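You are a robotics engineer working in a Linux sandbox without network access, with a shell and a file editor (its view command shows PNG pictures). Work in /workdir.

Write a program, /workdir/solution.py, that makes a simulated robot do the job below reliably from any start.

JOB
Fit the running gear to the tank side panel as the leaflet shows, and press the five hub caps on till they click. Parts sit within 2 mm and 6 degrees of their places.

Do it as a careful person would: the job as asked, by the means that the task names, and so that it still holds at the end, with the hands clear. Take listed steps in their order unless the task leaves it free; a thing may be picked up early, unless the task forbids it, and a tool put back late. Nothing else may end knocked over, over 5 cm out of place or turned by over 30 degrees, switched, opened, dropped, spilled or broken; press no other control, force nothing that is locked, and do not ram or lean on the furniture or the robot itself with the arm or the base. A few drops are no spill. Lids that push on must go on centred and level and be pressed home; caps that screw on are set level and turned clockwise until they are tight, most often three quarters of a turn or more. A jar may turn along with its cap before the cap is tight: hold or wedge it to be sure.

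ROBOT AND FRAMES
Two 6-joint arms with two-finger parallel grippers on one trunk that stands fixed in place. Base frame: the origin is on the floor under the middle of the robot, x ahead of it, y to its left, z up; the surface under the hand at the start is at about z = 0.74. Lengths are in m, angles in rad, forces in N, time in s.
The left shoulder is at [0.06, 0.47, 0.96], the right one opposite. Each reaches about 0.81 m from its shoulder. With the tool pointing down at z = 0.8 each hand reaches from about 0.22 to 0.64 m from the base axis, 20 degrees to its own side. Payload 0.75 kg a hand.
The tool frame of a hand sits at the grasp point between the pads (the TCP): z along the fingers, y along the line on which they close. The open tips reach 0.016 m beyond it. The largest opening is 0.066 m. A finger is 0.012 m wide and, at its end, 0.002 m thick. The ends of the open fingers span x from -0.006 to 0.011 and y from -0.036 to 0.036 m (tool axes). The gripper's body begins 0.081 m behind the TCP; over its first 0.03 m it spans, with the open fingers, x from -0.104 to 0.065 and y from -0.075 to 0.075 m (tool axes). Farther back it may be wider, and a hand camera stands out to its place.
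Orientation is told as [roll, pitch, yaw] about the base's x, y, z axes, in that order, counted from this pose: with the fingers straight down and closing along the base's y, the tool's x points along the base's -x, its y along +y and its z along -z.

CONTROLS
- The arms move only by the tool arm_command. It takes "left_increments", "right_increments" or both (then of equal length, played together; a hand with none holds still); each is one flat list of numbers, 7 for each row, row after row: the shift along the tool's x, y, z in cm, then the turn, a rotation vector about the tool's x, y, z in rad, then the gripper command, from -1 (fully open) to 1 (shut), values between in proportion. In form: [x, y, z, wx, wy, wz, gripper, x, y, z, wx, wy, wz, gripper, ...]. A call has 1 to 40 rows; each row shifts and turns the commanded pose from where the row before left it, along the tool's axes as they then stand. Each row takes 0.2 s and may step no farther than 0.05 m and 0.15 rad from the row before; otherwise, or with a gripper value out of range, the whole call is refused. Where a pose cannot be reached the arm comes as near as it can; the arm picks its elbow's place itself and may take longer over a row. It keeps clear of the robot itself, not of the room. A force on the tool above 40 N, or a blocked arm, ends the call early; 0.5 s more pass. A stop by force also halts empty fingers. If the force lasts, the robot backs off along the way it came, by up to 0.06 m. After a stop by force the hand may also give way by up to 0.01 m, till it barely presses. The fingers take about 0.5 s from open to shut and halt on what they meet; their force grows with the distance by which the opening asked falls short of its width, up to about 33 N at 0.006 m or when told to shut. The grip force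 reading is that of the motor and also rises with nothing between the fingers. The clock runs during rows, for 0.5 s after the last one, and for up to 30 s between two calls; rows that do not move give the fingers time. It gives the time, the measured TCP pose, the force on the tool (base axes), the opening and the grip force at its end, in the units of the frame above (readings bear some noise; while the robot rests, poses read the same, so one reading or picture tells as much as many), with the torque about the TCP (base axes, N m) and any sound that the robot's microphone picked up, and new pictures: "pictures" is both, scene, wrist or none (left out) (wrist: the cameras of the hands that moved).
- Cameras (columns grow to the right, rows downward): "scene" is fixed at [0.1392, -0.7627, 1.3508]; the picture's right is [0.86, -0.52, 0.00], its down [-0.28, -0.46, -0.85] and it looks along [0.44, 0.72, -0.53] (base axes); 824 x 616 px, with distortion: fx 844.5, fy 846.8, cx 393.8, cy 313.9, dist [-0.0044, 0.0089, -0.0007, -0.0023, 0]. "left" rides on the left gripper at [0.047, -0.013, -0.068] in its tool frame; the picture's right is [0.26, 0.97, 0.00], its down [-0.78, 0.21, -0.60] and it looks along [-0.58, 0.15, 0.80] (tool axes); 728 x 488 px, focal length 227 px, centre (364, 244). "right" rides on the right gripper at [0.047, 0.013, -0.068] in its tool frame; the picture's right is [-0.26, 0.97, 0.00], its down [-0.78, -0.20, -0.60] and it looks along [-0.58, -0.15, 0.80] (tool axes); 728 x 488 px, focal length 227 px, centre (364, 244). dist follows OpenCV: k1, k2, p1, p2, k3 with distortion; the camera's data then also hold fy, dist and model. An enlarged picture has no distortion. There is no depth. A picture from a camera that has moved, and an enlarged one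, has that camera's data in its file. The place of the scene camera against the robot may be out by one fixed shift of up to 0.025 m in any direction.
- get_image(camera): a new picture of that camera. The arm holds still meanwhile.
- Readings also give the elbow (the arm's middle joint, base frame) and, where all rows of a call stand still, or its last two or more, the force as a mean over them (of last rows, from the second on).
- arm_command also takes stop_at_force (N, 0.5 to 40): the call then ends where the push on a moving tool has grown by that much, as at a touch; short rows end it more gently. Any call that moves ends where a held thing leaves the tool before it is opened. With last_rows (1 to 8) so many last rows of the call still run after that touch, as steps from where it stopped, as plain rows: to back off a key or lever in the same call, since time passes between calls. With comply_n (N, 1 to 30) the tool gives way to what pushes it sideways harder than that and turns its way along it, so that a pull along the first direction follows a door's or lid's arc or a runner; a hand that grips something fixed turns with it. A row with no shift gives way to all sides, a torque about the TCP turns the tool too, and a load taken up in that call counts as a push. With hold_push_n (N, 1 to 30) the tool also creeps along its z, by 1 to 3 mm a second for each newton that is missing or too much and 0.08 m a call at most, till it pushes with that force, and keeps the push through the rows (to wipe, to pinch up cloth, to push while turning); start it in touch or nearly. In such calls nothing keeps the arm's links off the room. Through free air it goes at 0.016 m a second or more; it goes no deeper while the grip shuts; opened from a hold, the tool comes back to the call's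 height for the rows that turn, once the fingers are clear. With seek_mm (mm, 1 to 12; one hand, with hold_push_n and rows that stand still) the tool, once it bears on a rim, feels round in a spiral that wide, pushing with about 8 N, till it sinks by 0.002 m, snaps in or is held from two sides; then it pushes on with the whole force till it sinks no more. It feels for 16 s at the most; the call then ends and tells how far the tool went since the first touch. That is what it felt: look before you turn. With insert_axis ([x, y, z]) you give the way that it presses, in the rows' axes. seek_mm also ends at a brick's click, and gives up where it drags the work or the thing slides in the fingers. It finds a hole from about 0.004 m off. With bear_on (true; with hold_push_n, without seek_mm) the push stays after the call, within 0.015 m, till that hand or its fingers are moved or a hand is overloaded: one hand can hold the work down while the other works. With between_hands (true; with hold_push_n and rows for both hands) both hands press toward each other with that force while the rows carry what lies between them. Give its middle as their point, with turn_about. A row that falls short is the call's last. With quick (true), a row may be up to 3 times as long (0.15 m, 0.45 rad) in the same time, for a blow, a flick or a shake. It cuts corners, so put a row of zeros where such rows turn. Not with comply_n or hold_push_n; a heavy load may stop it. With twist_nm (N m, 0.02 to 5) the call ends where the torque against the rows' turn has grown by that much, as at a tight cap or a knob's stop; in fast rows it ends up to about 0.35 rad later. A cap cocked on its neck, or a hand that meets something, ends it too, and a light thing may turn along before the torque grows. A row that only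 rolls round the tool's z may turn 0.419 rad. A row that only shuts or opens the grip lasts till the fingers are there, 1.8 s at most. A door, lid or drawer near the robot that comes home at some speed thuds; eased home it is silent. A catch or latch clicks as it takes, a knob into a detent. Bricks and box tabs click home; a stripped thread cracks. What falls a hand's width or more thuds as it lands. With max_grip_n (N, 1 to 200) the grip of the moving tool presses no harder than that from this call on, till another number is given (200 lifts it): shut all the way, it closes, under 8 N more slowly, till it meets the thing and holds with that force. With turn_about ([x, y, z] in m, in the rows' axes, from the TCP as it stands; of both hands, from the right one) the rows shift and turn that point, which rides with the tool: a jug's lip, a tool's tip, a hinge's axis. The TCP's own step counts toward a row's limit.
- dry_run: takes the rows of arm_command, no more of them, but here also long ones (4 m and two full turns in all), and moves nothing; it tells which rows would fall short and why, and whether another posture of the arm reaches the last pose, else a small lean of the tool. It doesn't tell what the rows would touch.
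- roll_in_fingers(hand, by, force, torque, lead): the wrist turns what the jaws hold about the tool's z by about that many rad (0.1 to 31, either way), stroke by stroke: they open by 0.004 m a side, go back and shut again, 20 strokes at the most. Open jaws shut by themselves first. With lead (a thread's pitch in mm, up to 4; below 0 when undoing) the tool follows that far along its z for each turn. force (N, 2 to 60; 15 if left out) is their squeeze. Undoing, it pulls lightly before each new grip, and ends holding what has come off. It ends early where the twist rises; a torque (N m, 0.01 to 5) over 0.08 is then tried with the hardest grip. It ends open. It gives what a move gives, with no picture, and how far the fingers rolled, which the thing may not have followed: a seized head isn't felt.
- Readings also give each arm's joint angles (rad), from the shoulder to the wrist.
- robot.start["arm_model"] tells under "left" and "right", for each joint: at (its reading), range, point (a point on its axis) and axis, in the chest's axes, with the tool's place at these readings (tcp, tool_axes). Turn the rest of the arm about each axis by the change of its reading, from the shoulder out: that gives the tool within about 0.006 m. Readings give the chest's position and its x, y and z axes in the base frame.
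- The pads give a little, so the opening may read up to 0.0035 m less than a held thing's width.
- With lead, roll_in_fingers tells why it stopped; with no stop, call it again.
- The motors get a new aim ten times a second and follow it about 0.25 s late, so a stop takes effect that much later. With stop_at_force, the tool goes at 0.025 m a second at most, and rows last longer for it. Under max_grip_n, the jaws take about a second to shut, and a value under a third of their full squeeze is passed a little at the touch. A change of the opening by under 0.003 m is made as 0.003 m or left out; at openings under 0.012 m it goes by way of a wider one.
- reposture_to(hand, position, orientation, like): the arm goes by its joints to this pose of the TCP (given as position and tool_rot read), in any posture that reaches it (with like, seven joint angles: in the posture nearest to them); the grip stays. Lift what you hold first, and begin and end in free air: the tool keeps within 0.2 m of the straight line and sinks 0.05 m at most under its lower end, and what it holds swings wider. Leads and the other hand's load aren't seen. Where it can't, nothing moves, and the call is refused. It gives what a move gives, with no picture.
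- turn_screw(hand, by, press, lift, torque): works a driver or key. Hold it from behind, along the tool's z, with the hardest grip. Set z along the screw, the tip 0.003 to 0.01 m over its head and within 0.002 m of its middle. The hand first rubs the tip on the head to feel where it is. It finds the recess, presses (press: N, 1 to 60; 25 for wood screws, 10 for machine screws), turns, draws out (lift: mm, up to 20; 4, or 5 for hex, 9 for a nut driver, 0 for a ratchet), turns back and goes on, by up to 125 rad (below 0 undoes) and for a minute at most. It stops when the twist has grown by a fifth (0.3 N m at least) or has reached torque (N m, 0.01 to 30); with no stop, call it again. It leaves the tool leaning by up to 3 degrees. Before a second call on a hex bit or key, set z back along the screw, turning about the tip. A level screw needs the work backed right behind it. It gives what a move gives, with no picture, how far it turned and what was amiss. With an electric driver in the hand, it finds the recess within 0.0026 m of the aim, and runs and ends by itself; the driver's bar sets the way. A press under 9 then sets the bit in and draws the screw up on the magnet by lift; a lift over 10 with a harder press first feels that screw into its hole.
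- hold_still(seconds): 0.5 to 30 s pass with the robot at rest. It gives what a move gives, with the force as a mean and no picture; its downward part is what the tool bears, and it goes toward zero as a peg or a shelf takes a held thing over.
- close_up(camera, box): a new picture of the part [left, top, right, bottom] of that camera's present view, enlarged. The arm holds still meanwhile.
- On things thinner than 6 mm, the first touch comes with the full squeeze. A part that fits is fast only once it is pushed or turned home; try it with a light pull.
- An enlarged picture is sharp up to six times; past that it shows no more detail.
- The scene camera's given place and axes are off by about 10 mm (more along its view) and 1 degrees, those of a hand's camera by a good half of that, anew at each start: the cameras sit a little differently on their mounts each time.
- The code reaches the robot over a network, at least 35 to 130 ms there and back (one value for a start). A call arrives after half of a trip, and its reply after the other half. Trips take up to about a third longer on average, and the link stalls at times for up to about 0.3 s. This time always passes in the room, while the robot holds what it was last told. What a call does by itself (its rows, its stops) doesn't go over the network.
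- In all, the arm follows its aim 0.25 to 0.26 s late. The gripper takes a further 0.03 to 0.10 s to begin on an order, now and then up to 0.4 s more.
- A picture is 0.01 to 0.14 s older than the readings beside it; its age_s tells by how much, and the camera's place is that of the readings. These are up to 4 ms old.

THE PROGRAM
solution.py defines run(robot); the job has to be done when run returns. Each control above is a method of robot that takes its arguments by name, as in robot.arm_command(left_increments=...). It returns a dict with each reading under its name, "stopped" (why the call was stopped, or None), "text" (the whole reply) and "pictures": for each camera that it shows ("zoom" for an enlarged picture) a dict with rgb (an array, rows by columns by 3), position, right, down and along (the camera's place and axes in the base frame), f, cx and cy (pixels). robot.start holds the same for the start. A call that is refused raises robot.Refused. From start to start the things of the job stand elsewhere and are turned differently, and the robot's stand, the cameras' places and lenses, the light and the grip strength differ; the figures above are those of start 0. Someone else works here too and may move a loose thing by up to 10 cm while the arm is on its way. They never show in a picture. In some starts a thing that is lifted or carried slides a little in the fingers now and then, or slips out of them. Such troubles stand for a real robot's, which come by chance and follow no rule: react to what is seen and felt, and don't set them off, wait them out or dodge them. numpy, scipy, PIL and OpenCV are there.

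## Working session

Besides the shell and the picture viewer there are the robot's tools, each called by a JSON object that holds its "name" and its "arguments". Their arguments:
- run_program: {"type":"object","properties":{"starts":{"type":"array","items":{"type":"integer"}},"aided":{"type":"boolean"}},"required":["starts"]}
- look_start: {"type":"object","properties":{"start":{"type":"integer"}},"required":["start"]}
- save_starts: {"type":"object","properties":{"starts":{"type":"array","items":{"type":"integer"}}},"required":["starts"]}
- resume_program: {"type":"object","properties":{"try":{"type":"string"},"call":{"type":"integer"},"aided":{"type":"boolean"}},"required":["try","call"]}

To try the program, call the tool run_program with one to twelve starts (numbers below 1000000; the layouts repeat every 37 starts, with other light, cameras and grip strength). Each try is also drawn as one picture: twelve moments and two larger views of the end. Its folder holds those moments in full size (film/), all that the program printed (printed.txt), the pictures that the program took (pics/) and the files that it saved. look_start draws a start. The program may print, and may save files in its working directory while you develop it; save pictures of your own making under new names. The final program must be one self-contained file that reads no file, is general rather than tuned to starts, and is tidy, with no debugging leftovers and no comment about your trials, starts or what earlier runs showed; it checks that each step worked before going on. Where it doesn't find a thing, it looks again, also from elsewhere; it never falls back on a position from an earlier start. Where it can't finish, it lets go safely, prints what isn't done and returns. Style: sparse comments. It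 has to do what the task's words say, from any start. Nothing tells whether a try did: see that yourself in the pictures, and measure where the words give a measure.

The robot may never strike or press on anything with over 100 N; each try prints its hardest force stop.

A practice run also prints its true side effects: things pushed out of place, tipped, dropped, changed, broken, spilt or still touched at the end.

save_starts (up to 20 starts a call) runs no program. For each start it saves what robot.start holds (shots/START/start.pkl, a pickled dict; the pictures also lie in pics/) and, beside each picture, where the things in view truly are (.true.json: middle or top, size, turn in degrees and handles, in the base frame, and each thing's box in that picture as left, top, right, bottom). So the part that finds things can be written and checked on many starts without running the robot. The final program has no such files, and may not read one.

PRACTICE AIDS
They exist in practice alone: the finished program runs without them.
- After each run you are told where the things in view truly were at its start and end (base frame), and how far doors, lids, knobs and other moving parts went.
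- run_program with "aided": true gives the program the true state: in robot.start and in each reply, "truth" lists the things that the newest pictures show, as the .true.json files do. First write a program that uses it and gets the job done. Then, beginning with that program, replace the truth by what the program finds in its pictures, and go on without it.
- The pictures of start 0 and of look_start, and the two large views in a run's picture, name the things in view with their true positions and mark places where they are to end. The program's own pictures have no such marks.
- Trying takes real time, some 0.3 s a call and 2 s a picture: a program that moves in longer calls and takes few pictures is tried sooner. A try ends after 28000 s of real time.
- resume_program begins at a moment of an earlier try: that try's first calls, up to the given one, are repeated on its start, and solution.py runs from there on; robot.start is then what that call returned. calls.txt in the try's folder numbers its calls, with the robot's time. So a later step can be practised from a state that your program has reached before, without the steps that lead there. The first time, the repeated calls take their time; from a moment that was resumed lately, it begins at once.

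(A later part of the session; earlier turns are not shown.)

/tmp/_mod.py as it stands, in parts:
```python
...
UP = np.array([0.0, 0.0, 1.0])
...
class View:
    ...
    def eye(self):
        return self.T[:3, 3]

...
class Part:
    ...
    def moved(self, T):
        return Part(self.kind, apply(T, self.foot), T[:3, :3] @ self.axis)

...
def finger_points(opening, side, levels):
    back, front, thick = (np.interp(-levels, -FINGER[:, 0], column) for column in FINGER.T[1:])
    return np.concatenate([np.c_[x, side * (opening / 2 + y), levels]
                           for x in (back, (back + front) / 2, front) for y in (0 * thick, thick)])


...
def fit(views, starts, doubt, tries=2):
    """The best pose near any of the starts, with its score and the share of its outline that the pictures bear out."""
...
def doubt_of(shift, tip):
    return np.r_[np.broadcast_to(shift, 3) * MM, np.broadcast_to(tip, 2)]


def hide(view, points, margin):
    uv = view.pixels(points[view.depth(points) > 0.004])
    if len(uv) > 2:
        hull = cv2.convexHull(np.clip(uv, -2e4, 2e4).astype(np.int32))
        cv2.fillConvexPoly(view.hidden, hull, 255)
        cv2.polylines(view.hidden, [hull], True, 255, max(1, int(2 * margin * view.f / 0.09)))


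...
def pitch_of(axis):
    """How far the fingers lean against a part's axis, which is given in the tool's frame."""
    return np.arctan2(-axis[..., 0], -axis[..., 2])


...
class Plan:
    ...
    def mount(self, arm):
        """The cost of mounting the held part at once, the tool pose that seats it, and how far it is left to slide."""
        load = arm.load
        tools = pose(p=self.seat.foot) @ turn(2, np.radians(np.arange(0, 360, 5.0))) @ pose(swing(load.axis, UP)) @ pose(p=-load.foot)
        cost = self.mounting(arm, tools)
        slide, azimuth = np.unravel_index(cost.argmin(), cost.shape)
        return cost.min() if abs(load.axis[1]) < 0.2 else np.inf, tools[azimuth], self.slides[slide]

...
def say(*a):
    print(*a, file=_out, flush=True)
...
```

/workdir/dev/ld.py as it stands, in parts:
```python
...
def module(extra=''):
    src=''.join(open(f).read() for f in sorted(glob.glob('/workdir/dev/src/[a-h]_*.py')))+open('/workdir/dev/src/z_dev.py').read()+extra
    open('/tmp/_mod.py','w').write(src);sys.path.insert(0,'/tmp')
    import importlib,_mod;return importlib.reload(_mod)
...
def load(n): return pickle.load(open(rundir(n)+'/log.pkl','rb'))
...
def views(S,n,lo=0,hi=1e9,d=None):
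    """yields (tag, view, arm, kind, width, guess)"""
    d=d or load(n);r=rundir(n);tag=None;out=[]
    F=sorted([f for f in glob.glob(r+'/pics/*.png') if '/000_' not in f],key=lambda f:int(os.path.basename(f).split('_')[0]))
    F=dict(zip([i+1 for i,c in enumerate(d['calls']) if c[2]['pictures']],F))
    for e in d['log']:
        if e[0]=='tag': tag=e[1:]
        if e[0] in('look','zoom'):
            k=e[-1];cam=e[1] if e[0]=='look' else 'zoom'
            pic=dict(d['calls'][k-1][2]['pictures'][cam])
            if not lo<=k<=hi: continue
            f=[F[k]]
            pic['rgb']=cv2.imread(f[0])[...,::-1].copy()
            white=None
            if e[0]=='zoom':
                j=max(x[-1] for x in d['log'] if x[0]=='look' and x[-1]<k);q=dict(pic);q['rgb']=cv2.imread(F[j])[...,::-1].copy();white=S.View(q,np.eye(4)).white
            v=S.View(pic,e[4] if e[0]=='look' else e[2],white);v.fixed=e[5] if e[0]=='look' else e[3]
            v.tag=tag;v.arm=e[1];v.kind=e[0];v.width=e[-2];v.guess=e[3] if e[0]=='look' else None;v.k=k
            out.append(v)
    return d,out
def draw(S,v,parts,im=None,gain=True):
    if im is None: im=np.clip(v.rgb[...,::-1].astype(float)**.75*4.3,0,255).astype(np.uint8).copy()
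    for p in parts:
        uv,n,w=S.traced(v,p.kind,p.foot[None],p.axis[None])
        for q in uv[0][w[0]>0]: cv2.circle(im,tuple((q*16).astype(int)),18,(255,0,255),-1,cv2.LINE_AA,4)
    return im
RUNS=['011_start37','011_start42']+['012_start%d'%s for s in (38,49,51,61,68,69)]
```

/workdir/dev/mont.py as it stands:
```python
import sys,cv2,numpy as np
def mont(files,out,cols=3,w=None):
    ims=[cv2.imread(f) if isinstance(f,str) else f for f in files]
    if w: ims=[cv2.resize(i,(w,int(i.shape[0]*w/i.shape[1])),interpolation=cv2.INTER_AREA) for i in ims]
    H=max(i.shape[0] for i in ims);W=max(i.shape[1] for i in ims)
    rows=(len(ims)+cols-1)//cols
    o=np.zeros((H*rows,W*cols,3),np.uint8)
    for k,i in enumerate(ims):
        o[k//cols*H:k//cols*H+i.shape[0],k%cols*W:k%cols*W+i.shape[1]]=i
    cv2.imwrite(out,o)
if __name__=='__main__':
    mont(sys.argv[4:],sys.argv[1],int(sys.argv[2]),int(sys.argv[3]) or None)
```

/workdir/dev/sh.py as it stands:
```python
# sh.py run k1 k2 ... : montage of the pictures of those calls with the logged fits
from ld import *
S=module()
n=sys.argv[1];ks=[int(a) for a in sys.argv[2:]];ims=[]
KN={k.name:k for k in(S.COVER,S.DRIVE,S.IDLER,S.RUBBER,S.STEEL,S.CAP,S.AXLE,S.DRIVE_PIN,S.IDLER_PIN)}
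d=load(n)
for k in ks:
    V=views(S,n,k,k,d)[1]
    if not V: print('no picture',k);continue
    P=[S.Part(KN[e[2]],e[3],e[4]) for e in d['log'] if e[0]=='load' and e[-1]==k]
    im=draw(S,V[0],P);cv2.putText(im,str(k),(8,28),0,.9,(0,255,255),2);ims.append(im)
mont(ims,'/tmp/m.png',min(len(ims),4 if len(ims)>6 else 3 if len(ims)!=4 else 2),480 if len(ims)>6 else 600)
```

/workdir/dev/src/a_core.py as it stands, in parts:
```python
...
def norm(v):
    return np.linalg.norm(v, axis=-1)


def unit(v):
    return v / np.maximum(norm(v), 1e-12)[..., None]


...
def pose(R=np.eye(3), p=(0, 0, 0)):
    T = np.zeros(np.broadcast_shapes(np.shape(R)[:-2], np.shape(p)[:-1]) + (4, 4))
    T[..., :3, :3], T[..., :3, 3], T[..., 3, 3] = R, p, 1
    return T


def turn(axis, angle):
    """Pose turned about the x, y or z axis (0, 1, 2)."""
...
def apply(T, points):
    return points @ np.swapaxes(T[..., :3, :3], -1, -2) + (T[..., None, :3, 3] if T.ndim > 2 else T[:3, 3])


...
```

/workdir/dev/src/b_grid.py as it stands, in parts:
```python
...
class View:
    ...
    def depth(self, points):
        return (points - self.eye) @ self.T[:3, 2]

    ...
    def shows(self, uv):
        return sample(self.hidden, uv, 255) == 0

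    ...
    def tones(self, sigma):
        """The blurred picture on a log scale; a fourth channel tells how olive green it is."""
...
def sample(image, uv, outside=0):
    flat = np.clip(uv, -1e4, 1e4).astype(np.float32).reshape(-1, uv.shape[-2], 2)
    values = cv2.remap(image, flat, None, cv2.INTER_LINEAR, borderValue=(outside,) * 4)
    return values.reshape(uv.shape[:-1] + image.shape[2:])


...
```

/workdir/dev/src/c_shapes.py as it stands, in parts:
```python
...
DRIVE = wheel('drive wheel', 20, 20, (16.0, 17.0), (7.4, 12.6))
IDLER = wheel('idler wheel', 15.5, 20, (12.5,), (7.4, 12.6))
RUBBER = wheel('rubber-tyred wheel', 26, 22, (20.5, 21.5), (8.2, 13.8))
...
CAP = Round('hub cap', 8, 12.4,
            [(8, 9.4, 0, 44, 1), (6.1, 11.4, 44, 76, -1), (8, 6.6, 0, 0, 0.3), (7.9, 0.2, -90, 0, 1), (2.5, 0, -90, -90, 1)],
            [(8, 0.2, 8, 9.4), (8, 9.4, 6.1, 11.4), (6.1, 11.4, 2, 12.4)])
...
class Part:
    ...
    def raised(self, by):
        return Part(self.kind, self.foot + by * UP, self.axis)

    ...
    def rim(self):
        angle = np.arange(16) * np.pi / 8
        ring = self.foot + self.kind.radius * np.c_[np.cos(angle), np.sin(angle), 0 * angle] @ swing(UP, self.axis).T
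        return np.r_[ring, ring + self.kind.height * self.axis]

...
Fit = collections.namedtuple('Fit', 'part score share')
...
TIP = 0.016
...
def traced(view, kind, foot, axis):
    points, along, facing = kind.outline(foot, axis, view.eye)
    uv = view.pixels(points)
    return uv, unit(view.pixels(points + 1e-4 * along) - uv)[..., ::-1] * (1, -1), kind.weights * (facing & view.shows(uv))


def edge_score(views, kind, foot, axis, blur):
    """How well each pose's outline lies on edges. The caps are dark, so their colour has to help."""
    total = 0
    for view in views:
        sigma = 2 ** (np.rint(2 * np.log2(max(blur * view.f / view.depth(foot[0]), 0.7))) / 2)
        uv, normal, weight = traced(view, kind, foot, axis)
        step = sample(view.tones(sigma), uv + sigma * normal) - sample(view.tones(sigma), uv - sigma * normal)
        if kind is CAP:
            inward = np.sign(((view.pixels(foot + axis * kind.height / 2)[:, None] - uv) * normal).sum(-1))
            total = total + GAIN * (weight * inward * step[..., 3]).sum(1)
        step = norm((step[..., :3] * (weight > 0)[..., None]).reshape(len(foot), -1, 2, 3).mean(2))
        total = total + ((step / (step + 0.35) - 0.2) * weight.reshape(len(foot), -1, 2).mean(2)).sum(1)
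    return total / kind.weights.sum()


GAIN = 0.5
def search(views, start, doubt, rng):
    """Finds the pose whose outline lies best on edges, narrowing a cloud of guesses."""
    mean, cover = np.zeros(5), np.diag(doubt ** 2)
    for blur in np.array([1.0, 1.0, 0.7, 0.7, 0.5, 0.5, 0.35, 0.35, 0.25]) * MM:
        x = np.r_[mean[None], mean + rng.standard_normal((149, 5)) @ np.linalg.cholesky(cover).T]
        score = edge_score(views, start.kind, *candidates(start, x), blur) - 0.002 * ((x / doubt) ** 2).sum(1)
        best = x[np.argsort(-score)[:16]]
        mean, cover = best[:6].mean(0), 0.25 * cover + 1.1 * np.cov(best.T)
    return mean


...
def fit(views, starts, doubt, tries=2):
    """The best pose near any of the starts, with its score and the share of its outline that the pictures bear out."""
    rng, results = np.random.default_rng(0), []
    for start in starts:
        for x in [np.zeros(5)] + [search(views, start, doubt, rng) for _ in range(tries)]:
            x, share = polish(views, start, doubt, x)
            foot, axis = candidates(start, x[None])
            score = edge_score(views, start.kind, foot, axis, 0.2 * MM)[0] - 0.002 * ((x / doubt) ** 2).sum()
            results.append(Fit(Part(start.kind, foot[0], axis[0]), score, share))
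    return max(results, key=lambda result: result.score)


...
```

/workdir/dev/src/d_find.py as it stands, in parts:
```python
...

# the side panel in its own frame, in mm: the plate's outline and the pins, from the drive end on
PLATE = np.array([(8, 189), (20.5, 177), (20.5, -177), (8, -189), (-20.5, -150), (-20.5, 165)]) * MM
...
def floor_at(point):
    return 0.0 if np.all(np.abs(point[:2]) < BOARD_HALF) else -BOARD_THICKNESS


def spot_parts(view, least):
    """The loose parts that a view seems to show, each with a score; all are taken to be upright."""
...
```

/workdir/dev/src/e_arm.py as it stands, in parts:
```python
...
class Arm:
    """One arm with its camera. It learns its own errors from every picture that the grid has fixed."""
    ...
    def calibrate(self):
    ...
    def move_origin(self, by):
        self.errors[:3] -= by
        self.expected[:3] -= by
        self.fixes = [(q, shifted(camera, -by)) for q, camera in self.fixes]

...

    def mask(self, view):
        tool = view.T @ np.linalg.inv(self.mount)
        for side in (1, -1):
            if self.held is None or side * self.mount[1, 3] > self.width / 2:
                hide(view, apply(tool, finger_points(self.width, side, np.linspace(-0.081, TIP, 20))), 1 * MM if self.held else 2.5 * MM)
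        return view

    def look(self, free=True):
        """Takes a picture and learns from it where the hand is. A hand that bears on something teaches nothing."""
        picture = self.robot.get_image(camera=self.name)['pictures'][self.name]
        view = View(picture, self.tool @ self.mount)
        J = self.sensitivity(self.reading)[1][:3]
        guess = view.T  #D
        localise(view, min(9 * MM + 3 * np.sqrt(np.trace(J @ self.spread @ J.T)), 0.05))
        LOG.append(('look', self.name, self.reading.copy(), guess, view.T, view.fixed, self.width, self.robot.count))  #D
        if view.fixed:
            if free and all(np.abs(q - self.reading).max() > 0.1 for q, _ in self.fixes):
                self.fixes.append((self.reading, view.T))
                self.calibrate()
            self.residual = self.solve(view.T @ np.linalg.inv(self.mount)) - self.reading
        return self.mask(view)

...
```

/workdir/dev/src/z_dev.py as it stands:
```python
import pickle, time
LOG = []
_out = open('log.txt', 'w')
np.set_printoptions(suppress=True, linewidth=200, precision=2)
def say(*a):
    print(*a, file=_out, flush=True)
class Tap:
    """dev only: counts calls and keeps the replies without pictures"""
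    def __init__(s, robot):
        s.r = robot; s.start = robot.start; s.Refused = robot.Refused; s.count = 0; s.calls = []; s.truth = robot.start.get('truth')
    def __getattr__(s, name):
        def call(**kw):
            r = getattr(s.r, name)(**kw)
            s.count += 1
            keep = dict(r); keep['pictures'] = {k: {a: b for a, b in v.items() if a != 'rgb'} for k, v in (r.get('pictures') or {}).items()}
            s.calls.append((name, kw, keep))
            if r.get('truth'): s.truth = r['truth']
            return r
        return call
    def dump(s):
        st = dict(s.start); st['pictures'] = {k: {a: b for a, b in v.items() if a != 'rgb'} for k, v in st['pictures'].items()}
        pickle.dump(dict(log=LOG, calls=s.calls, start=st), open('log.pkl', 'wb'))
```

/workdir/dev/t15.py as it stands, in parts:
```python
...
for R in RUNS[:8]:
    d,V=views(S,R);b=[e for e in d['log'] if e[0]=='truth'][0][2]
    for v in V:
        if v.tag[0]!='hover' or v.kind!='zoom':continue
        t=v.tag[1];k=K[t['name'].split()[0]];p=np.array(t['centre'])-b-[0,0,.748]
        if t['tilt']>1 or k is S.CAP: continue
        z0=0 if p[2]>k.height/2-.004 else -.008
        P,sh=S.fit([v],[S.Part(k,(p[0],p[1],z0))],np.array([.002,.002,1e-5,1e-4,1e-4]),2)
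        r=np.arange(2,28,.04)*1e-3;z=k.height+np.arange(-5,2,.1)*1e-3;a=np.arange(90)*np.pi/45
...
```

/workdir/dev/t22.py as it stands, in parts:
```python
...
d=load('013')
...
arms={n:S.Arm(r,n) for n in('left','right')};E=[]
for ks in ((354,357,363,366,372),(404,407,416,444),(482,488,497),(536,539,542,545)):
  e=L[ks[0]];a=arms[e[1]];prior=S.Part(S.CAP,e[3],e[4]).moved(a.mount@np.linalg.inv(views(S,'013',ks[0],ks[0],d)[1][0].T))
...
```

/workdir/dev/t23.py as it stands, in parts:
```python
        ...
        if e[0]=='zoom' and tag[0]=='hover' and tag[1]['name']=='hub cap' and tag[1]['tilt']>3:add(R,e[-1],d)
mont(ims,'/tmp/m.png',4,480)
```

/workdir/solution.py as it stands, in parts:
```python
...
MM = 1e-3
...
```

```bash
cd /workdir/dev; python3 - <<'E'
s=open('src/c_shapes.py').read()
a=s.index('def edge_score');b=s.index('def search(')
s=s[:a]+'''def olive_contrast(view, uv, sigma):
    """How much greener it is inside than outside the convex hull of each set of points."""
    outward = turn(2, np.arange(48) * np.pi / 24)[:, :2, 0].astype(np.float32)
    corners = np.take_along_axis(uv, (outward @ np.swapaxes(np.float32(uv), 1, 2)).argmax(2)[..., None], 1)
    sides = np.roll(corners, -1, 1) - corners
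    middle, step = corners + sides / 2, sigma * unit(sides)[..., ::-1] * (1, -1)
    inside, beyond = (sample(view.tones(sigma), middle + way * step)[..., 3] for way in (-1, 1))
    length = norm(sides) * view.shows(middle)
    return ((inside - beyond) * length).sum(1) / np.maximum(length.sum(1), 0.5 * norm(sides).sum(1))


def edge_score(views, kind, foot, axis, blur):
    """How well each pose's outline lies on edges. The caps are dark, so their colour has to help."""
    total = 0
    for view in views:
        sigma = 2 ** (np.rint(2 * np.log2(max(blur * view.f / view.depth(foot[0]), 0.7))) / 2)
        uv, normal, weight = traced(view, kind, foot, axis)
        step = sample(view.tones(sigma), uv + sigma * normal) - sample(view.tones(sigma), uv - sigma * normal)
        step = norm((step[..., :3] * (weight > 0)[..., None]).reshape(len(foot), -1, 2, 3).mean(2))
        total = total + ((step / (step + 0.35) - 0.2) * weight.reshape(len(foot), -1, 2).mean(2)).sum(1) / kind.weights.sum()
        if kind is CAP:
            total = total + GAIN * olive_contrast(view, uv, sigma)
    return total


GAIN = 0.5
'''+s[b:]
s=s.replace("results.append(Fit(Part(start.kind, foot[0], axis[0]), score, share))","results.append(Fit(Part(start.kind, foot[0], axis[0]), score + GAIN2 * share, share))").replace("GAIN = 0.5","GAIN = 0.5;GAIN2=0.1")
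open('src/c_shapes.py','w').write(s)
s=open('t22.py').read()
s=s.replace("for ks in ((354","""b=[e for e in d['log'] if e[0]=='truth'][0][2]
for n,a in arms.items():
    a.move_origin(b)
    for e in d['log']:
        if e[0]=='look' and e[1]==n and e[5] and e[-1]<540 and all(np.abs(q-e[2]).max()>.1 for q,_ in a.fixes): a.fixes.append((e[2],e[4]))
    a.calibrate();a.calibrate();print(a.errors[15:]*1e3)
for ks in ((354""")
open('t22.py','w').write(s)
E
(python3 t22.py 0.15 > /tmp/a.txt &  sleep 3; python3 t22.py .5 > /tmp/b.txt; wait); cat /tmp/a.txt /tmp/b.txt
```

```text
[ 1.03  0.37  4.09 -3.8   3.61  0.14]
[-0.25 -3.83 -8.73  8.42  3.48  2.99]
354 kept 0.171/0.80 d0.1 0.129/0.44 e1.5  0.171/0.80 e0.1  0.171/0.79 e0.0  0.169/0.77 e0.0
357 kept 0.170/0.80 d0.1 0.133/0.44 e1.8  0.154/0.56 e0.5  0.166/0.80 e0.2  0.127/0.43 e1.2
363 kept 0.164/0.73 d0.1 0.152/0.61 e0.5  0.162/0.71 e0.1  0.117/0.43 e1.8  0.163/0.72 e0.0
366 kept 0.128/0.60 d0.1 0.092/0.30 e0.7  0.099/0.35 e0.4  0.125/0.58 e0.6  0.102/0.28 e2.1
372 kept 0.132/0.64 d0.1 0.139/0.65 e2.1  0.119/0.56 e0.2  0.132/0.60 e2.0  0.137/0.66 e2.0
404 kept 0.165/0.72 d0.1 0.129/0.36 e2.2  0.129/0.39 e1.3  0.129/0.45 e1.1  0.133/0.39 e1.2
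407 kept 0.171/0.85 d0.2 0.159/0.73 e0.2  0.156/0.62 e0.3  0.126/0.40 e2.4  0.143/0.57 e0.5
416 kept 0.157/0.72 d0.0 0.153/0.67 e0.1  0.149/0.66 e0.3  0.151/0.74 e0.3  0.141/0.63 e0.4
444 kept 0.133/0.66 d0.1 0.125/0.56 e0.3  0.109/0.34 e1.4  0.110/0.35 e1.6  0.130/0.62 e0.2
482 kept 0.176/0.81 d0.2 0.183/0.84 e0.0  0.183/0.84 e0.1  0.181/0.86 e0.1  0.179/0.82 e0.1
488 kept 0.169/0.74 d0.1 0.168/0.74 e0.0  0.169/0.72 e0.3  0.171/0.74 e0.1  0.167/0.74 e0.0
497 kept 0.158/0.77 d0.0 0.130/0.41 e1.1  0.128/0.38 e3.2  0.125/0.37 e1.6  0.126/0.39 e1.4
536 kept 0.136/0.67 d0.1 0.119/0.35 e1.2  0.120/0.39 e1.1  0.104/0.38 e1.5  0.120/0.43 e1.1
539 kept 0.092/0.75 d0.1 0.049/0.30 e1.7  0.062/0.33 e2.4  0.051/0.20 e3.9  0.054/0.22 e3.7
542 kept 0.114/0.72 d0.1 0.064/0.24 e3.0  0.058/0.29 e2.2  0.070/0.37 e0.8  0.111/0.72 e0.1
545 kept 0.086/0.70 d0.1 0.072/0.36 e1.0  0.063/0.27 e5.7  0.066/0.28 e1.9  0.063/0.26 e1.5
0.46875
[ 1.03  0.37  4.09 -3.8   3.61  0.14]
[-0.25 -3.83 -8.73  8.42  3.48  2.99]
354 kept 0.279/0.80 d0.1 0.262/0.45 e1.5  0.281/0.70 e0.1  0.285/0.67 e0.1  0.286/0.68 e0.1
357 kept 0.290/0.80 d0.1 0.295/0.46 e1.8  0.304/0.56 e0.6  0.273/0.40 e1.3  0.287/0.43 e1.2
363 kept 0.303/0.73 d0.1 0.289/0.61 e0.5  0.261/0.35 e1.7  0.269/0.36 e1.7  0.302/0.72 e0.0
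366 kept 0.245/0.60 d0.1 0.255/0.31 e2.1  0.221/0.27 e2.0  0.257/0.30 e2.3  0.260/0.30 e2.6
372 kept 0.252/0.64 d0.1 0.262/0.54 e2.2  0.227/0.46 e1.1  0.262/0.51 e2.1  0.210/0.38 e2.0
404 kept 0.303/0.72 d0.1 0.302/0.38 e1.7  0.281/0.39 e1.3  0.279/0.45 e1.1  0.288/0.37 e1.2
407 kept 0.289/0.85 d0.2 0.288/0.42 e1.3  0.289/0.46 e1.1  0.295/0.36 e1.9  0.282/0.44 e1.4
416 kept 0.296/0.72 d0.0 0.293/0.67 e0.1  0.287/0.60 e0.3  0.270/0.40 e1.9  0.273/0.39 e1.6
444 kept 0.244/0.66 d0.1 0.248/0.35 e1.1  0.261/0.34 e1.4  0.259/0.32 e1.4  0.250/0.34 e1.1
482 kept 0.280/0.81 d0.2 0.308/0.77 e0.1  0.307/0.74 e0.1  0.303/0.79 e0.1  0.304/0.75 e0.2
488 kept 0.291/0.74 d0.1 0.291/0.71 e0.1  0.294/0.73 e0.1  0.282/0.61 e0.2  0.290/0.73 e0.2
497 kept 0.271/0.77 d0.0 0.283/0.40 e1.3  0.292/0.36 e3.2  0.283/0.36 e2.7  0.290/0.36 e2.6
536 kept 0.235/0.67 d0.1 0.266/0.35 e0.9  0.266/0.34 e0.9  0.242/0.31 e1.1  0.270/0.45 e0.8
539 kept 0.081/0.75 d0.1 0.079/0.14 e1.3  0.083/0.22 e2.0  0.115/0.18 e3.1  0.104/0.18 e2.7
542 kept 0.157/0.72 d0.1 0.150/0.33 e3.0  0.122/0.33 e2.4  0.124/0.33 e2.6  0.113/0.31 e2.5
545 kept 0.077/0.70 d0.1 0.127/0.33 e1.0  0.124/0.18 e4.5  0.117/0.20 e2.2  0.129/0.24 e1.9
0.25
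```

```bash
cd /workdir/dev; cat > t24.py <<'E'
from ld import *
S=module();S.say=lambda *a:0;S.GAIN=.15
d=load('013')
class R:pass
r=R();r.start=d['start'];r.start['pictures']={k:dict(v,rgb=None) for k,v in r.start['pictures'].items()}
L={e[-1]:e for e in d['log'] if e[0]=='load'};rng=np.random.default_rng(1)
arms={n:S.Arm(r,n) for n in('left','right')};ims=[]
b=[e for e in d['log'] if e[0]=='truth'][0][2]
for n,a in arms.items():
    a.move_origin(b)
    for e in d['log']:
        if e[0]=='look' and e[1]==n and e[5] and e[-1]<540 and all(np.abs(q-e[2]).max()>.1 for q,_ in a.fixes): a.fixes.append((e[2],e[4]))
    a.calibrate();a.calibrate()
for k in (354,404,536):
    e=L[k];a=arms[e[1]];v=views(S,'013',k,k,d)[1][0];prior=S.Part(S.CAP,e[3],e[4]).moved(a.mount@np.linalg.inv(v.T))
    a.width=v.width;a.held=prior;v.T=a.mount;a.mask(v)
    f=S.fit([v],[prior],S.doubt_of((1,.5,1),(.03,.02)),0);F=[f]
    for i in range(3):
        sl=f.part.moved(S.pose(p=f.part.middle+rng.normal(0,.002,3)*[1,0,1])@S.turn(1,rng.normal(0,.15))@S.pose(p=-f.part.middle))
        F.append(S.fit([v],[sl],S.doubt_of((3,.5,3),(.2,.02)),3))
    for w in F:
        im=draw(S,v,[w.part]);im[v.hidden>0,2]=120;im=im[60:420,170:560].copy()
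        cv2.putText(im,'%.2f %s %.0f'%(w.share,np.round((w.part.middle-f.part.middle)*1e3,1),np.degrees(S.pitch_of(w.part.axis)-S.pitch_of(f.part.axis))),(4,20),0,.6,(0,255,255),2);ims.append(im)
mont(ims,'/tmp/m.png',4,480)
E
python3 t24.py
```

```text
(no output)
```

View /tmp/m.png

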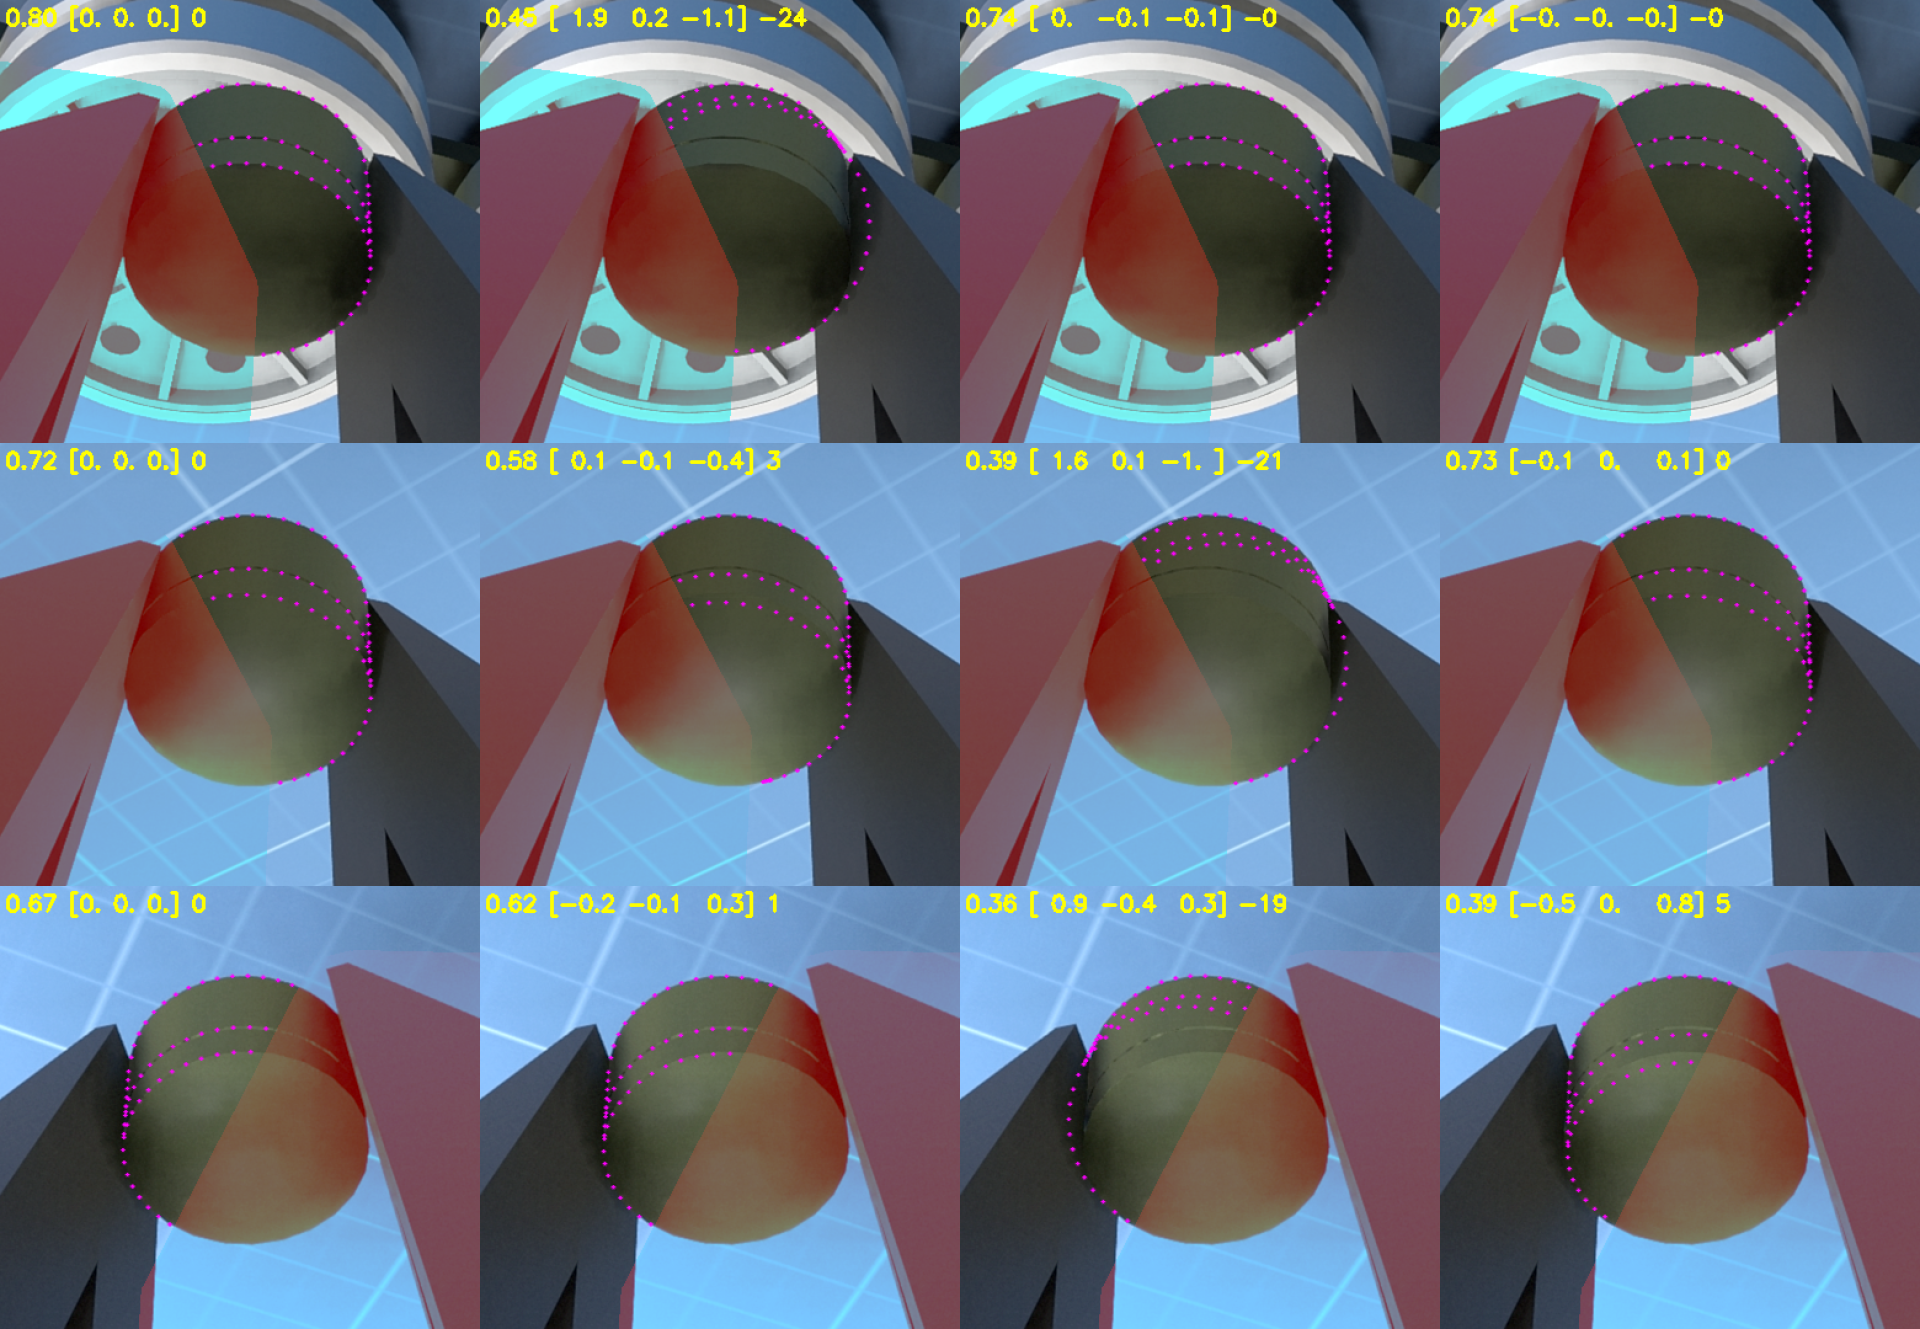

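```bash
cd /workdir/dev; python3 - <<'E'
s=open('src/e_arm.py').read()
a=s.index('    def mask(self, view)');b=s.index('    def look(self')
s=s[:a]+'''    def mask(self, view):
        if not self.held:
            tool = view.T @ np.linalg.inv(self.mount)
            for side in (1, -1):
                hide(view, apply(tool, finger_points(self.width, side, np.linspace(-0.081, TIP, 20))), 2.5 * MM)
        return view

'''+s[b:]
open('src/e_arm.py','w').write(s)
E
(python3 t22.py 0.1 > /tmp/a.txt &  sleep 3; python3 t22.py .4 > /tmp/b.txt; wait); cat /tmp/a.txt /tmp/b.txt
```

```text
[ 1.03  0.37  4.09 -3.8   3.61  0.14]
[-0.25 -3.83 -8.73  8.42  3.48  2.99]
354 kept 0.189/0.78 d0.2 0.121/0.35 e2.5  0.162/0.62 e0.2  0.162/0.60 e0.2  0.161/0.60 e0.2
357 kept 0.187/0.78 d0.2 0.170/0.64 e0.1  0.161/0.59 e0.2  0.158/0.60 e0.2  0.182/0.76 e0.1
363 kept 0.175/0.73 d0.2 0.165/0.61 e0.2  0.164/0.62 e0.1  0.164/0.64 e0.1  0.175/0.72 e0.0
366 kept 0.153/0.65 d0.2 0.149/0.63 e0.2  0.147/0.61 e0.2  0.151/0.66 e0.3  0.151/0.64 e0.2
372 kept 0.155/0.68 d0.3 0.146/0.54 e1.2  0.144/0.64 e0.2  0.138/0.53 e0.6  0.141/0.55 e0.6
404 kept 0.178/0.72 d0.3 0.125/0.36 e2.6  0.163/0.64 e0.2  0.161/0.62 e0.2  0.120/0.33 e2.0
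407 kept 0.189/0.80 d0.2 0.161/0.61 e0.3  0.162/0.61 e0.2  0.142/0.40 e4.0  0.164/0.62 e0.2
416 kept 0.175/0.72 d0.4 0.177/0.74 e0.1  0.161/0.61 e0.1  0.157/0.64 e0.2  0.157/0.63 e0.2
444 kept 0.162/0.70 d0.4 0.149/0.60 e0.1  0.150/0.61 e0.1  0.149/0.60 e0.1  0.148/0.59 e0.1
482 kept 0.197/0.79 d0.0 0.200/0.80 e0.1  0.202/0.81 e0.2  0.196/0.80 e0.1  0.196/0.81 e0.1
488 kept 0.183/0.70 d0.0 0.185/0.73 e0.1  0.183/0.70 e0.3  0.187/0.70 e0.2  0.182/0.72 e0.0
497 kept 0.172/0.74 d0.2 0.169/0.74 e0.0  0.161/0.74 e0.1  0.172/0.75 e0.1  0.168/0.74 e0.0
536 kept 0.192/0.84 d0.3 0.131/0.38 e2.1  0.188/0.82 e0.0  0.185/0.82 e0.1  0.153/0.46 e0.5
539 kept 0.166/0.85 d0.3 0.165/0.84 e0.1  0.164/0.84 e0.0  0.167/0.86 e0.1  0.166/0.85 e0.1
542 kept 0.164/0.82 d0.3 0.163/0.82 e0.2  0.163/0.82 e0.1  0.165/0.83 e0.2  0.161/0.82 e0.1
545 kept 0.164/0.84 d0.3 0.161/0.83 e0.0  0.157/0.82 e0.2  0.163/0.83 e0.1  0.163/0.83 e0.0
0.90625
[ 1.03  0.37  4.09 -3.8   3.61  0.14]
[-0.25 -3.83 -8.73  8.42  3.48  2.99]
354 kept 0.288/0.78 d0.2 0.288/0.78 e0.0  0.286/0.77 e0.0  0.266/0.66 e0.1  0.264/0.61 e0.3
357 kept 0.284/0.78 d0.2 0.285/0.74 e0.0  0.269/0.62 e0.2  0.268/0.61 e0.1  0.278/0.69 e0.1
363 kept 0.279/0.73 d0.2 0.273/0.61 e0.2  0.274/0.63 e0.1  0.281/0.71 e0.0  0.278/0.72 e0.0
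366 kept 0.260/0.65 d0.2 0.260/0.63 e0.2  0.261/0.66 e0.1  0.259/0.62 e0.3  0.262/0.67 e0.1
372 kept 0.264/0.68 d0.3 0.255/0.62 e0.4  0.249/0.63 e0.2  0.254/0.62 e0.4  0.255/0.63 e0.4
404 kept 0.299/0.72 d0.3 0.252/0.37 e2.0  0.296/0.75 e0.0  0.294/0.69 e0.0  0.253/0.36 e1.4
407 kept 0.299/0.80 d0.2 0.281/0.61 e0.2  0.282/0.61 e0.2  0.268/0.36 e3.6  0.279/0.61 e0.2
416 kept 0.298/0.72 d0.4 0.300/0.74 e0.1  0.285/0.60 e0.2  0.283/0.63 e0.2  0.285/0.65 e0.1
444 kept 0.283/0.70 d0.4 0.271/0.59 e0.2  0.276/0.64 e0.1  0.282/0.70 e0.0  0.272/0.61 e0.1
482 kept 0.294/0.79 d0.0 0.304/0.80 e0.2  0.310/0.79 e0.3  0.301/0.79 e0.2  0.297/0.80 e0.1
488 kept 0.287/0.70 d0.0 0.288/0.70 e0.1  0.290/0.70 e0.2  0.291/0.71 e0.2  0.284/0.69 e0.0
497 kept 0.262/0.74 d0.2 0.260/0.75 e0.1  0.223/0.49 e1.2  0.261/0.75 e0.0  0.258/0.74 e0.1
536 kept 0.300/0.84 d0.3 0.301/0.81 e0.1  0.304/0.81 e0.1  0.297/0.81 e0.0  0.287/0.63 e0.3
539 kept 0.216/0.85 d0.3 0.191/0.42 e2.9  0.198/0.51 e3.2  0.195/0.47 e3.4  0.202/0.52 e3.4
542 kept 0.236/0.82 d0.3 0.234/0.82 e0.2  0.235/0.82 e0.1  0.237/0.82 e0.1  0.233/0.82 e0.1
545 kept 0.219/0.84 d0.3 0.216/0.53 e1.8  0.196/0.41 e3.6  0.216/0.59 e0.8  0.217/0.61 e0.7
0.828125
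```

```bash
cd /workdir/dev; python3 - <<'E'
s=open('src/c_shapes.py').read()
s=s.replace("GAIN = 0.5;GAIN2=0.1\n","").replace("GAIN * olive","0.15 * olive").replace("score + GAIN2 * share","score + 0.1 * share")
open('src/c_shapes.py','w').write(s)
s=open('src/d_find.py').read()
s+='''

def lying(spot, kind, eye, tilts, floor):
    """Ways in which a part may lie, tilted by these angles in degrees, so that it shows where the spot does."""
    sight, parts = spot.foot + spot.kind.height * UP - eye, []
    for tilt in np.radians(tilts):
        for heading in np.arange(8 if np.sin(tilt) > 0.01 else 1) * np.pi / 4:
            part = Part(kind, np.zeros(3), (turn(2, heading) @ turn(1, tilt))[:3, 2])
            part = part.raised(floor - part.lowest)
            top = part.middle + kind.height / 2 * (part.axis if kind is not CAP and tilt < 1 else UP)
            parts.append(part.moved(pose(p=eye + sight * (top[2] - eye[2]) / sight[2] - top)))
    return parts


def identify(zoom, spot):
    """What truly lies at a spot that the colours have pointed out, and how."""
    kinds = GREEN_WHEELS if spot.kind in GREEN_WHEELS else [spot.kind]
    floor = min(floor_at(point) for point in spot.rim() * 1.02)
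    fits = []
    for tilts in ((0, 180, 40, 90), (20, 65, 135)) if spot.kind is CAP else ((0,), (18,), (45, 90)):
        for kind in kinds:
            starts = lying(spot, kind, zoom.eye, tilts, floor if any(tilts[:1]) else spot.foot[2])
            fits.append(fit([zoom], starts, doubt_of((2.5, 2.5, 4), 0.15), 1 if len(starts) > 1 else 3))
            say('   ', kind.name[:6], tilts, '%.3f %.2f tilt %.0f' % (fits[-1].score, fits[-1].share, np.degrees(fits[-1].part.tilt)))  #D
        best = max(fits, key=lambda found: found.score)
        if best.share > 0.72:
            break
    return best
'''
s=s.replace("# the side panel in its own frame","GREEN_WHEELS = RUBBER, DRIVE, IDLER\n\n# the side panel in its own frame").replace("}\n\nGREEN_WHEELS","}\nGREEN_WHEELS")
open('src/d_find.py','w').write(s)
E
cat > t25.py <<'E'
from ld import *
import time
S=module();T=[];S.say=lambda *a:T.append(' '.join(map(str,a[1:])))
K={'final':S.COVER,'drive':S.DRIVE,'small':S.IDLER,'rubber-tyred':S.RUBBER,'steel-rimmed':S.STEEL,'hub':S.CAP}
ims=[]
for R in RUNS[int(sys.argv[1])::2]:
    d=load(R);b=[e for e in d['log'] if e[0]=='truth'][0][2];tag=None
    for e in d['log']:
        if e[0]=='tag':tag=e[1:]
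        if e[0]!='zoom' or tag[0]!='hover':continue
        w,v=views(S,R,e[-1]-1,e[-1],d)[1]
        t=tag[1];k=K[t['name'].split()[0]];p=np.array(t['centre'])-b-[0,0,.748];t0=time.time();T.clear()
        sp=[(sc,q) for sc,q in S.spot_parts(w,.3) if S.norm((q.middle-p)[:2])<k.radius+.006]
        if not sp: print(R,k.name,'NO SPOT');continue
        sc,q=max(sp,key=lambda x:x[0])
        f=S.identify(v,q);P=f.part
        bad=P.kind is not k or abs(np.degrees(P.tilt)-t['tilt'])>5 or S.norm(P.middle-p)>.0025
        print('!!' if bad else '  ',R[9:],k.name[:6],'%3d'%t['tilt'],'spot',q.kind.name[:3],'%.2f'%sc,np.round((P.middle-p)*1e3,1),'%.0f'%np.degrees(P.tilt),'%.2f'%f.share,'%.0fs'%(time.time()-t0),' | '.join(T) if bad or len(T)>1 and t['tilt']>3 else '')
E
(python3 t25.py 0 > /tmp/a.txt &  sleep 3; python3 t25.py 1 > /tmp/b.txt; wait); cat /tmp/a.txt /tmp/b.txt | cut -c1-330
```

```text
   37 rubber  17 spot rub 0.88 [ 1.2 -0.6 -0.1] 17 0.94 2s rubber (0,) 0.207 0.94 tilt 17 | drive  (0,) 0.065 0.47 tilt 10 | idler  (0,) 0.004 0.27 tilt 4
   37 drive   15 spot dri 0.86 [-0.8  0.4 -1. ] 12 0.76 2s rubber (0,) 0.056 0.37 tilt 5 | drive  (0,) 0.213 0.76 tilt 12 | idler  (0,) 0.102 0.44 tilt 3
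   37 hub ca  90 spot hub 0.94 [-0.  -0.4 -2.3] 89 0.83 5s hub ca (0, 180, 40, 90) 0.178 0.56 tilt 97 | hub ca (20, 65, 135) 0.195 0.83 tilt 89
   37 hub ca   0 spot hub 0.99 [-0.1  0.2  0. ] 0 0.91 2s 
   37 hub ca  90 spot hub 0.96 [ 0.8  0.2 -1. ] 90 0.91 2s 
   37 hub ca   0 spot hub 0.98 [-0.5  0.9 -0.3] 1 0.83 2s 
   37 final    0 spot fin 1.00 [-0.   0.9  0.7] 1 0.88 1s 
   38 idler    0 spot idl 0.97 [-0.3 -0.7  0.6] 0 0.94 2s 
   38 rubber   0 spot rub 0.83 [ 0.2 -0.6  0.7] 0 0.91 2s 
   38 steel-  14 spot ste 1.00 [ 0.6 -0.3 -0.5] 15 0.84 1s 
   38 hub ca   0 spot hub 0.98 [ 0.1  0.3 -0.5] 4 0.84 3s 
!! 38 hub ca 180 spot hub 0.98 [-0.6  0.6  0.5] 2 0.85 3s hub ca (0, 180, 40, 90) 0.219 0.85 tilt 2
   38 rubber   0 spot rub 0.85 [-0.4  0.7  0. ] 0 0.91 2s 
   38 steel-   0 spot ste 0.98 [-0.   1.   0.5] 2 0.83 1s 
   51 idler    0 spot idl 0.96 [ 0.8 -0.5  0.2] 0 0.98 2s 
   51 hub ca  44 spot hub 0.99 [-1.  -0.2 -0.1] 44 0.91 3s 
   51 hub ca   0 spot hub 0.99 [ 0.4  0.5 -0.5] 4 0.87 3s 
   51 drive    0 spot dri 0.88 [-0.3  0.4  0.5] 1 0.98 2s 
   51 hub ca  90 spot hub 0.95 [-0.5  1.  -1.8] 89 0.85 3s 
   51 final   28 spot fin 1.00 [0.5 0.6 0.2] 27 0.85 1s final  (0,) 0.083 0.37 tilt 6 | final  (18,) 0.193 0.85 tilt 27
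   51 steel-   0 spot ste 0.84 [-0.1  0.7  0. ] 3 0.84 1s 
   68 rubber   0 spot rub 0.82 [ 0.5 -1.3  0.6] 0 0.95 2s 
   68 steel-   0 spot ste 1.00 [-0.5 -0.5  0.3] 1 0.81 1s 
!! 68 hub ca   0 spot hub 0.98 [-0.8 -0.9 -0.8] 5 0.81 3s hub ca (0, 180, 40, 90) 0.215 0.81 tilt 5
   68 drive    0 spot dri 0.87 [-0.6  0.1  0.1] 0 0.96 2s 
   68 hub ca   0 spot hub 0.99 [-0.4  0.7 -0. ] 1 0.93 3s 
   68 rubber  11 spot rub 0.85 [-1.   0.8 -0.3] 12 0.91 2s rubber (0,) 0.219 0.91 tilt 12 | drive  (0,) 0.099 0.53 tilt 3 | idler  (0,) 0.049 0.47 tilt 5
   68 steel-   0 spot ste 1.00 [ 0.4  1.1 -0.1] 3 0.83 1s 
   68 final    0 spot fin 1.00 [-0.2  1.1  1.5] 1 0.84 1s 
   68 steel-   0 spot ste 0.99 [0.1 1.  0.7] 2 0.82 1s 
   42 steel-   0 spot ste 1.00 [ 0.2 -0.5  0.2] 3 0.79 1s 
   42 idler    0 spot idl 0.97 [ 0.2 -0.2  0.3] 0 0.96 2s 
   42 hub ca  37 spot hub 0.99 [ 1.2 -0.   0.1] 36 0.89 2s 
   42 hub ca   0 spot hub 0.98 [0.1 0.9 0.1] 0 0.84 3s 
   42 final    0 spot fin 1.00 [0.7 1.  1.1] 1 0.92 1s 
   49 steel-   0 spot ste 1.00 [ 0.1 -0.1  0.9] 3 0.80 1s 
   49 rubber   0 spot rub 0.81 [ 0.9 -0.3  0.1] 0 0.93 2s 
   49 hub ca   0 spot hub 0.99 [ 0.1  0.2 -0.1] 1 0.87 2s 
   49 hub ca  90 spot hub 0.94 [ 0.2  1.2 -0.8] 89 0.81 2s 
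   49 hub ca   0 spot hub 0.99 [-0.2  1.2 -1.2] 2 0.76 2s 
   49 rubber   0 spot rub 0.80 [ 0.8  1.  -0.1] 0 0.85 2s 
   49 steel-   0 spot ste 0.99 [-0.5  0.7  0.2] 3 0.78 1s 
   49 final   15 spot fin 1.00 [1.1 1.3 0.2] 14 0.78 1s 
   49 steel-  12 spot ste 0.91 [-0.1  1.9  0.9] 13 0.85 1s 
   61 rubber  10 spot rub 0.84 [-0.  -0.6  1.3] 10 0.86 2s rubber (0,) 0.222 0.86 tilt 10 | drive  (0,) 0.088 0.51 tilt 6 | idler  (0,) 0.006 0.29 tilt 9
   61 steel-   0 spot ste 1.00 [ 0.6 -0.7  0.1] 2 0.81 1s 
   61 drive    0 spot dri 0.91 [-0.5  0.1  0.1] 1 0.98 2s 
!! 61 hub ca   0 spot hub 0.99 [ 0.6 -0.2 -1.6] 9 0.95 3s hub ca (0, 180, 40, 90) 0.231 0.95 tilt 9
   61 rubber   0 spot rub 0.82 [0.4 0.9 0.2] 0 0.87 2s 
!! 61 hub ca   0 spot hub 0.98 [ 1.1  0.8 -0.8] 6 0.80 3s hub ca (0, 180, 40, 90) 0.217 0.80 tilt 6
   61 steel-  13 spot ste 0.99 [1.2 1.5 1.3] 14 0.79 2s steel- (0,) 0.148 0.72 tilt 13 | steel- (18,) 0.167 0.79 tilt 14
   69 steel-   0 spot ste 0.85 [-0.4 -1.4 -0.2] 2 0.79 1s 
   69 idler    0 spot idl 0.94 [-0.1 -0.5  0.6] 0 0.97 2s 
!! 69 hub ca   0 spot hub 0.98 [-0.1 -0.2 -1.3] 9 0.92 3s hub ca (0, 180, 40, 90) 0.230 0.92 tilt 9
   69 hub ca   0 spot hub 0.99 [-0.2  0.6 -0.3] 0 0.90 3s 
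   69 drive    0 spot dri 0.86 [-0.2  0.3 -0. ] 1 0.96 2s 
   69 rubber  12 spot rub 0.84 [-0.6  0.6 -0.1] 12 0.90 2s rubber (0,) 0.187 0.90 tilt 12 | drive  (0,) 0.093 0.51 tilt 8 | idler  (0,) 0.035 0.39 tilt 4
   69 hub ca 180 spot hub 0.98 [ 2.   0.4 -0.7] 178 0.74 3s 
   69 steel-  13 spot ste 0.99 [0.6 1.  0.1] 14 0.92 1s 
   69 final    0 spot fin 1.00 [0.5 1.1 0.9] 1 0.82 1s 
```

```bash
cd /workdir/dev; grep -A6 -E "^pick (steel|rubber)" ../runs/013_start13/log.txt | grep -E "pick|grip|load" | cut -c1-170; grep -E "down|SEATED" ../runs/013_start13/log.txt | head -16; python3 sh.py 013 231 297 
```

```text
pick rubber-tyred wheel [-23. 390.  11.] [0. 0. 1.] left cost 0.8 pitch 7.016709298534876e-15 [-0.05  0.63  1.87 -0.08  0.67 -0.05] # 145
  grip [-0.47 -0.07 -0.29  1.83  5.43  0.86]
  load [2.22 0.4  7.46] [-0.34  0.09] share 0.86 True w 50.4 at [-23.68 390.58  57.4 ] tilt 0.1 # 161
pick rubber-tyred wheel [ 126. -313.   11.] [0. 0. 1.] right cost 1.3 pitch 13.500000000000007 [ 0.42  0.98  1.19 -0.09  0.76  0.06] # 177
  grip [ 0.15 -0.23  0.25 -1.13 -3.65  3.45]
  load [ 2.56 -0.16  8.38] [13.65  0.01] share 0.79 True w 50.6 at [ 126.53 -313.35   56.47] tilt 0.2 # 193
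pick steel-rimmed wheel [142. 221.  11.] [0. 0. 1.] left cost 1.4 pitch 13.500000000000007 [-0.34  1.01  1.13 -0.07  0.79  0.01] # 212
  grip [ 0.21  0.19  0.54 -2.19 -0.03  0.8 ]
  load [2.4  0.42 8.38] [13.48  0.18] share 0.72 True w 48.8 at [144.32 221.7   59.59] tilt 0.5 # 228
pick steel-rimmed wheel [-67. 222.  11.] [0. 0. 1.] left cost 2.4 pitch 9.000000000000007 [-0.54  0.59  1.96 -0.06  0.45 -0.02] # 250
  grip [0.07 0.73 0.64 0.41 1.69 0.55]
  load [1.91 0.4  8.34] [ 9.06 -0.05] share 0.74 True w 48.2 at [-67.18 223.4   58.35] tilt 0.4 # 265
pick steel-rimmed wheel [  17. -251.   11.] [0. 0. 1.] right cost 2.5 pitch 27.000000000000007 [ 0.46  0.82  1.6   0.68  0.59 -1.56] # 281
  grip [-0.15 -0.81 -0.22 -2.67  2.35 -4.48]
  load [ 1.45 -0.01  9.13] [26.98  0.14] share 0.73 True w 48.4 at [  17.54 -250.93   58.23] tilt 0.4 # 297
  down [-0.19 -0.17  5.98] [2.8, -1.9, 1.9] []
  SEATED [-0.58  0.23  0.11] tilt 1.1 0.84
  down [0.54 0.32 1.08] [2.2, -0.8, 3.5] []
  SEATED [0.29 0.31 0.24] tilt 0.2 0.89
  down [-0.37 -0.03  0.5 ] [0.2, -0.1, 3.0] []
  SEATED [-0.3   0.01  0.46] tilt 0.1 0.86
  down [0.68 0.27 0.16] [0.7, -0.8, 5.9] []
  SEATED [0.65 0.29 0.31] tilt 0.3 0.86
  down [ 0.1  -0.23  0.52] [1.7, 1.1, 3.7] []
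  SEATED [ 0.08 -0.27  0.21] tilt 0.2 0.86
  down [0.38 0.35 5.85] [-0.3, 0.6, 6.2] []
  SEATED [0.17 0.08 0.2 ] tilt 0.4 0.81
  down [0.15 0.49 0.18] [-1.7, 2.1, 3.8] []
  SEATED [0.15 0.46 0.04] tilt 0.5 0.86
  down [-0.66 -0.39  0.22] [-9.6, -8.9, 4.7] []
  SEATED [-0.58 -0.45  0.36] tilt 0.3 0.76
```

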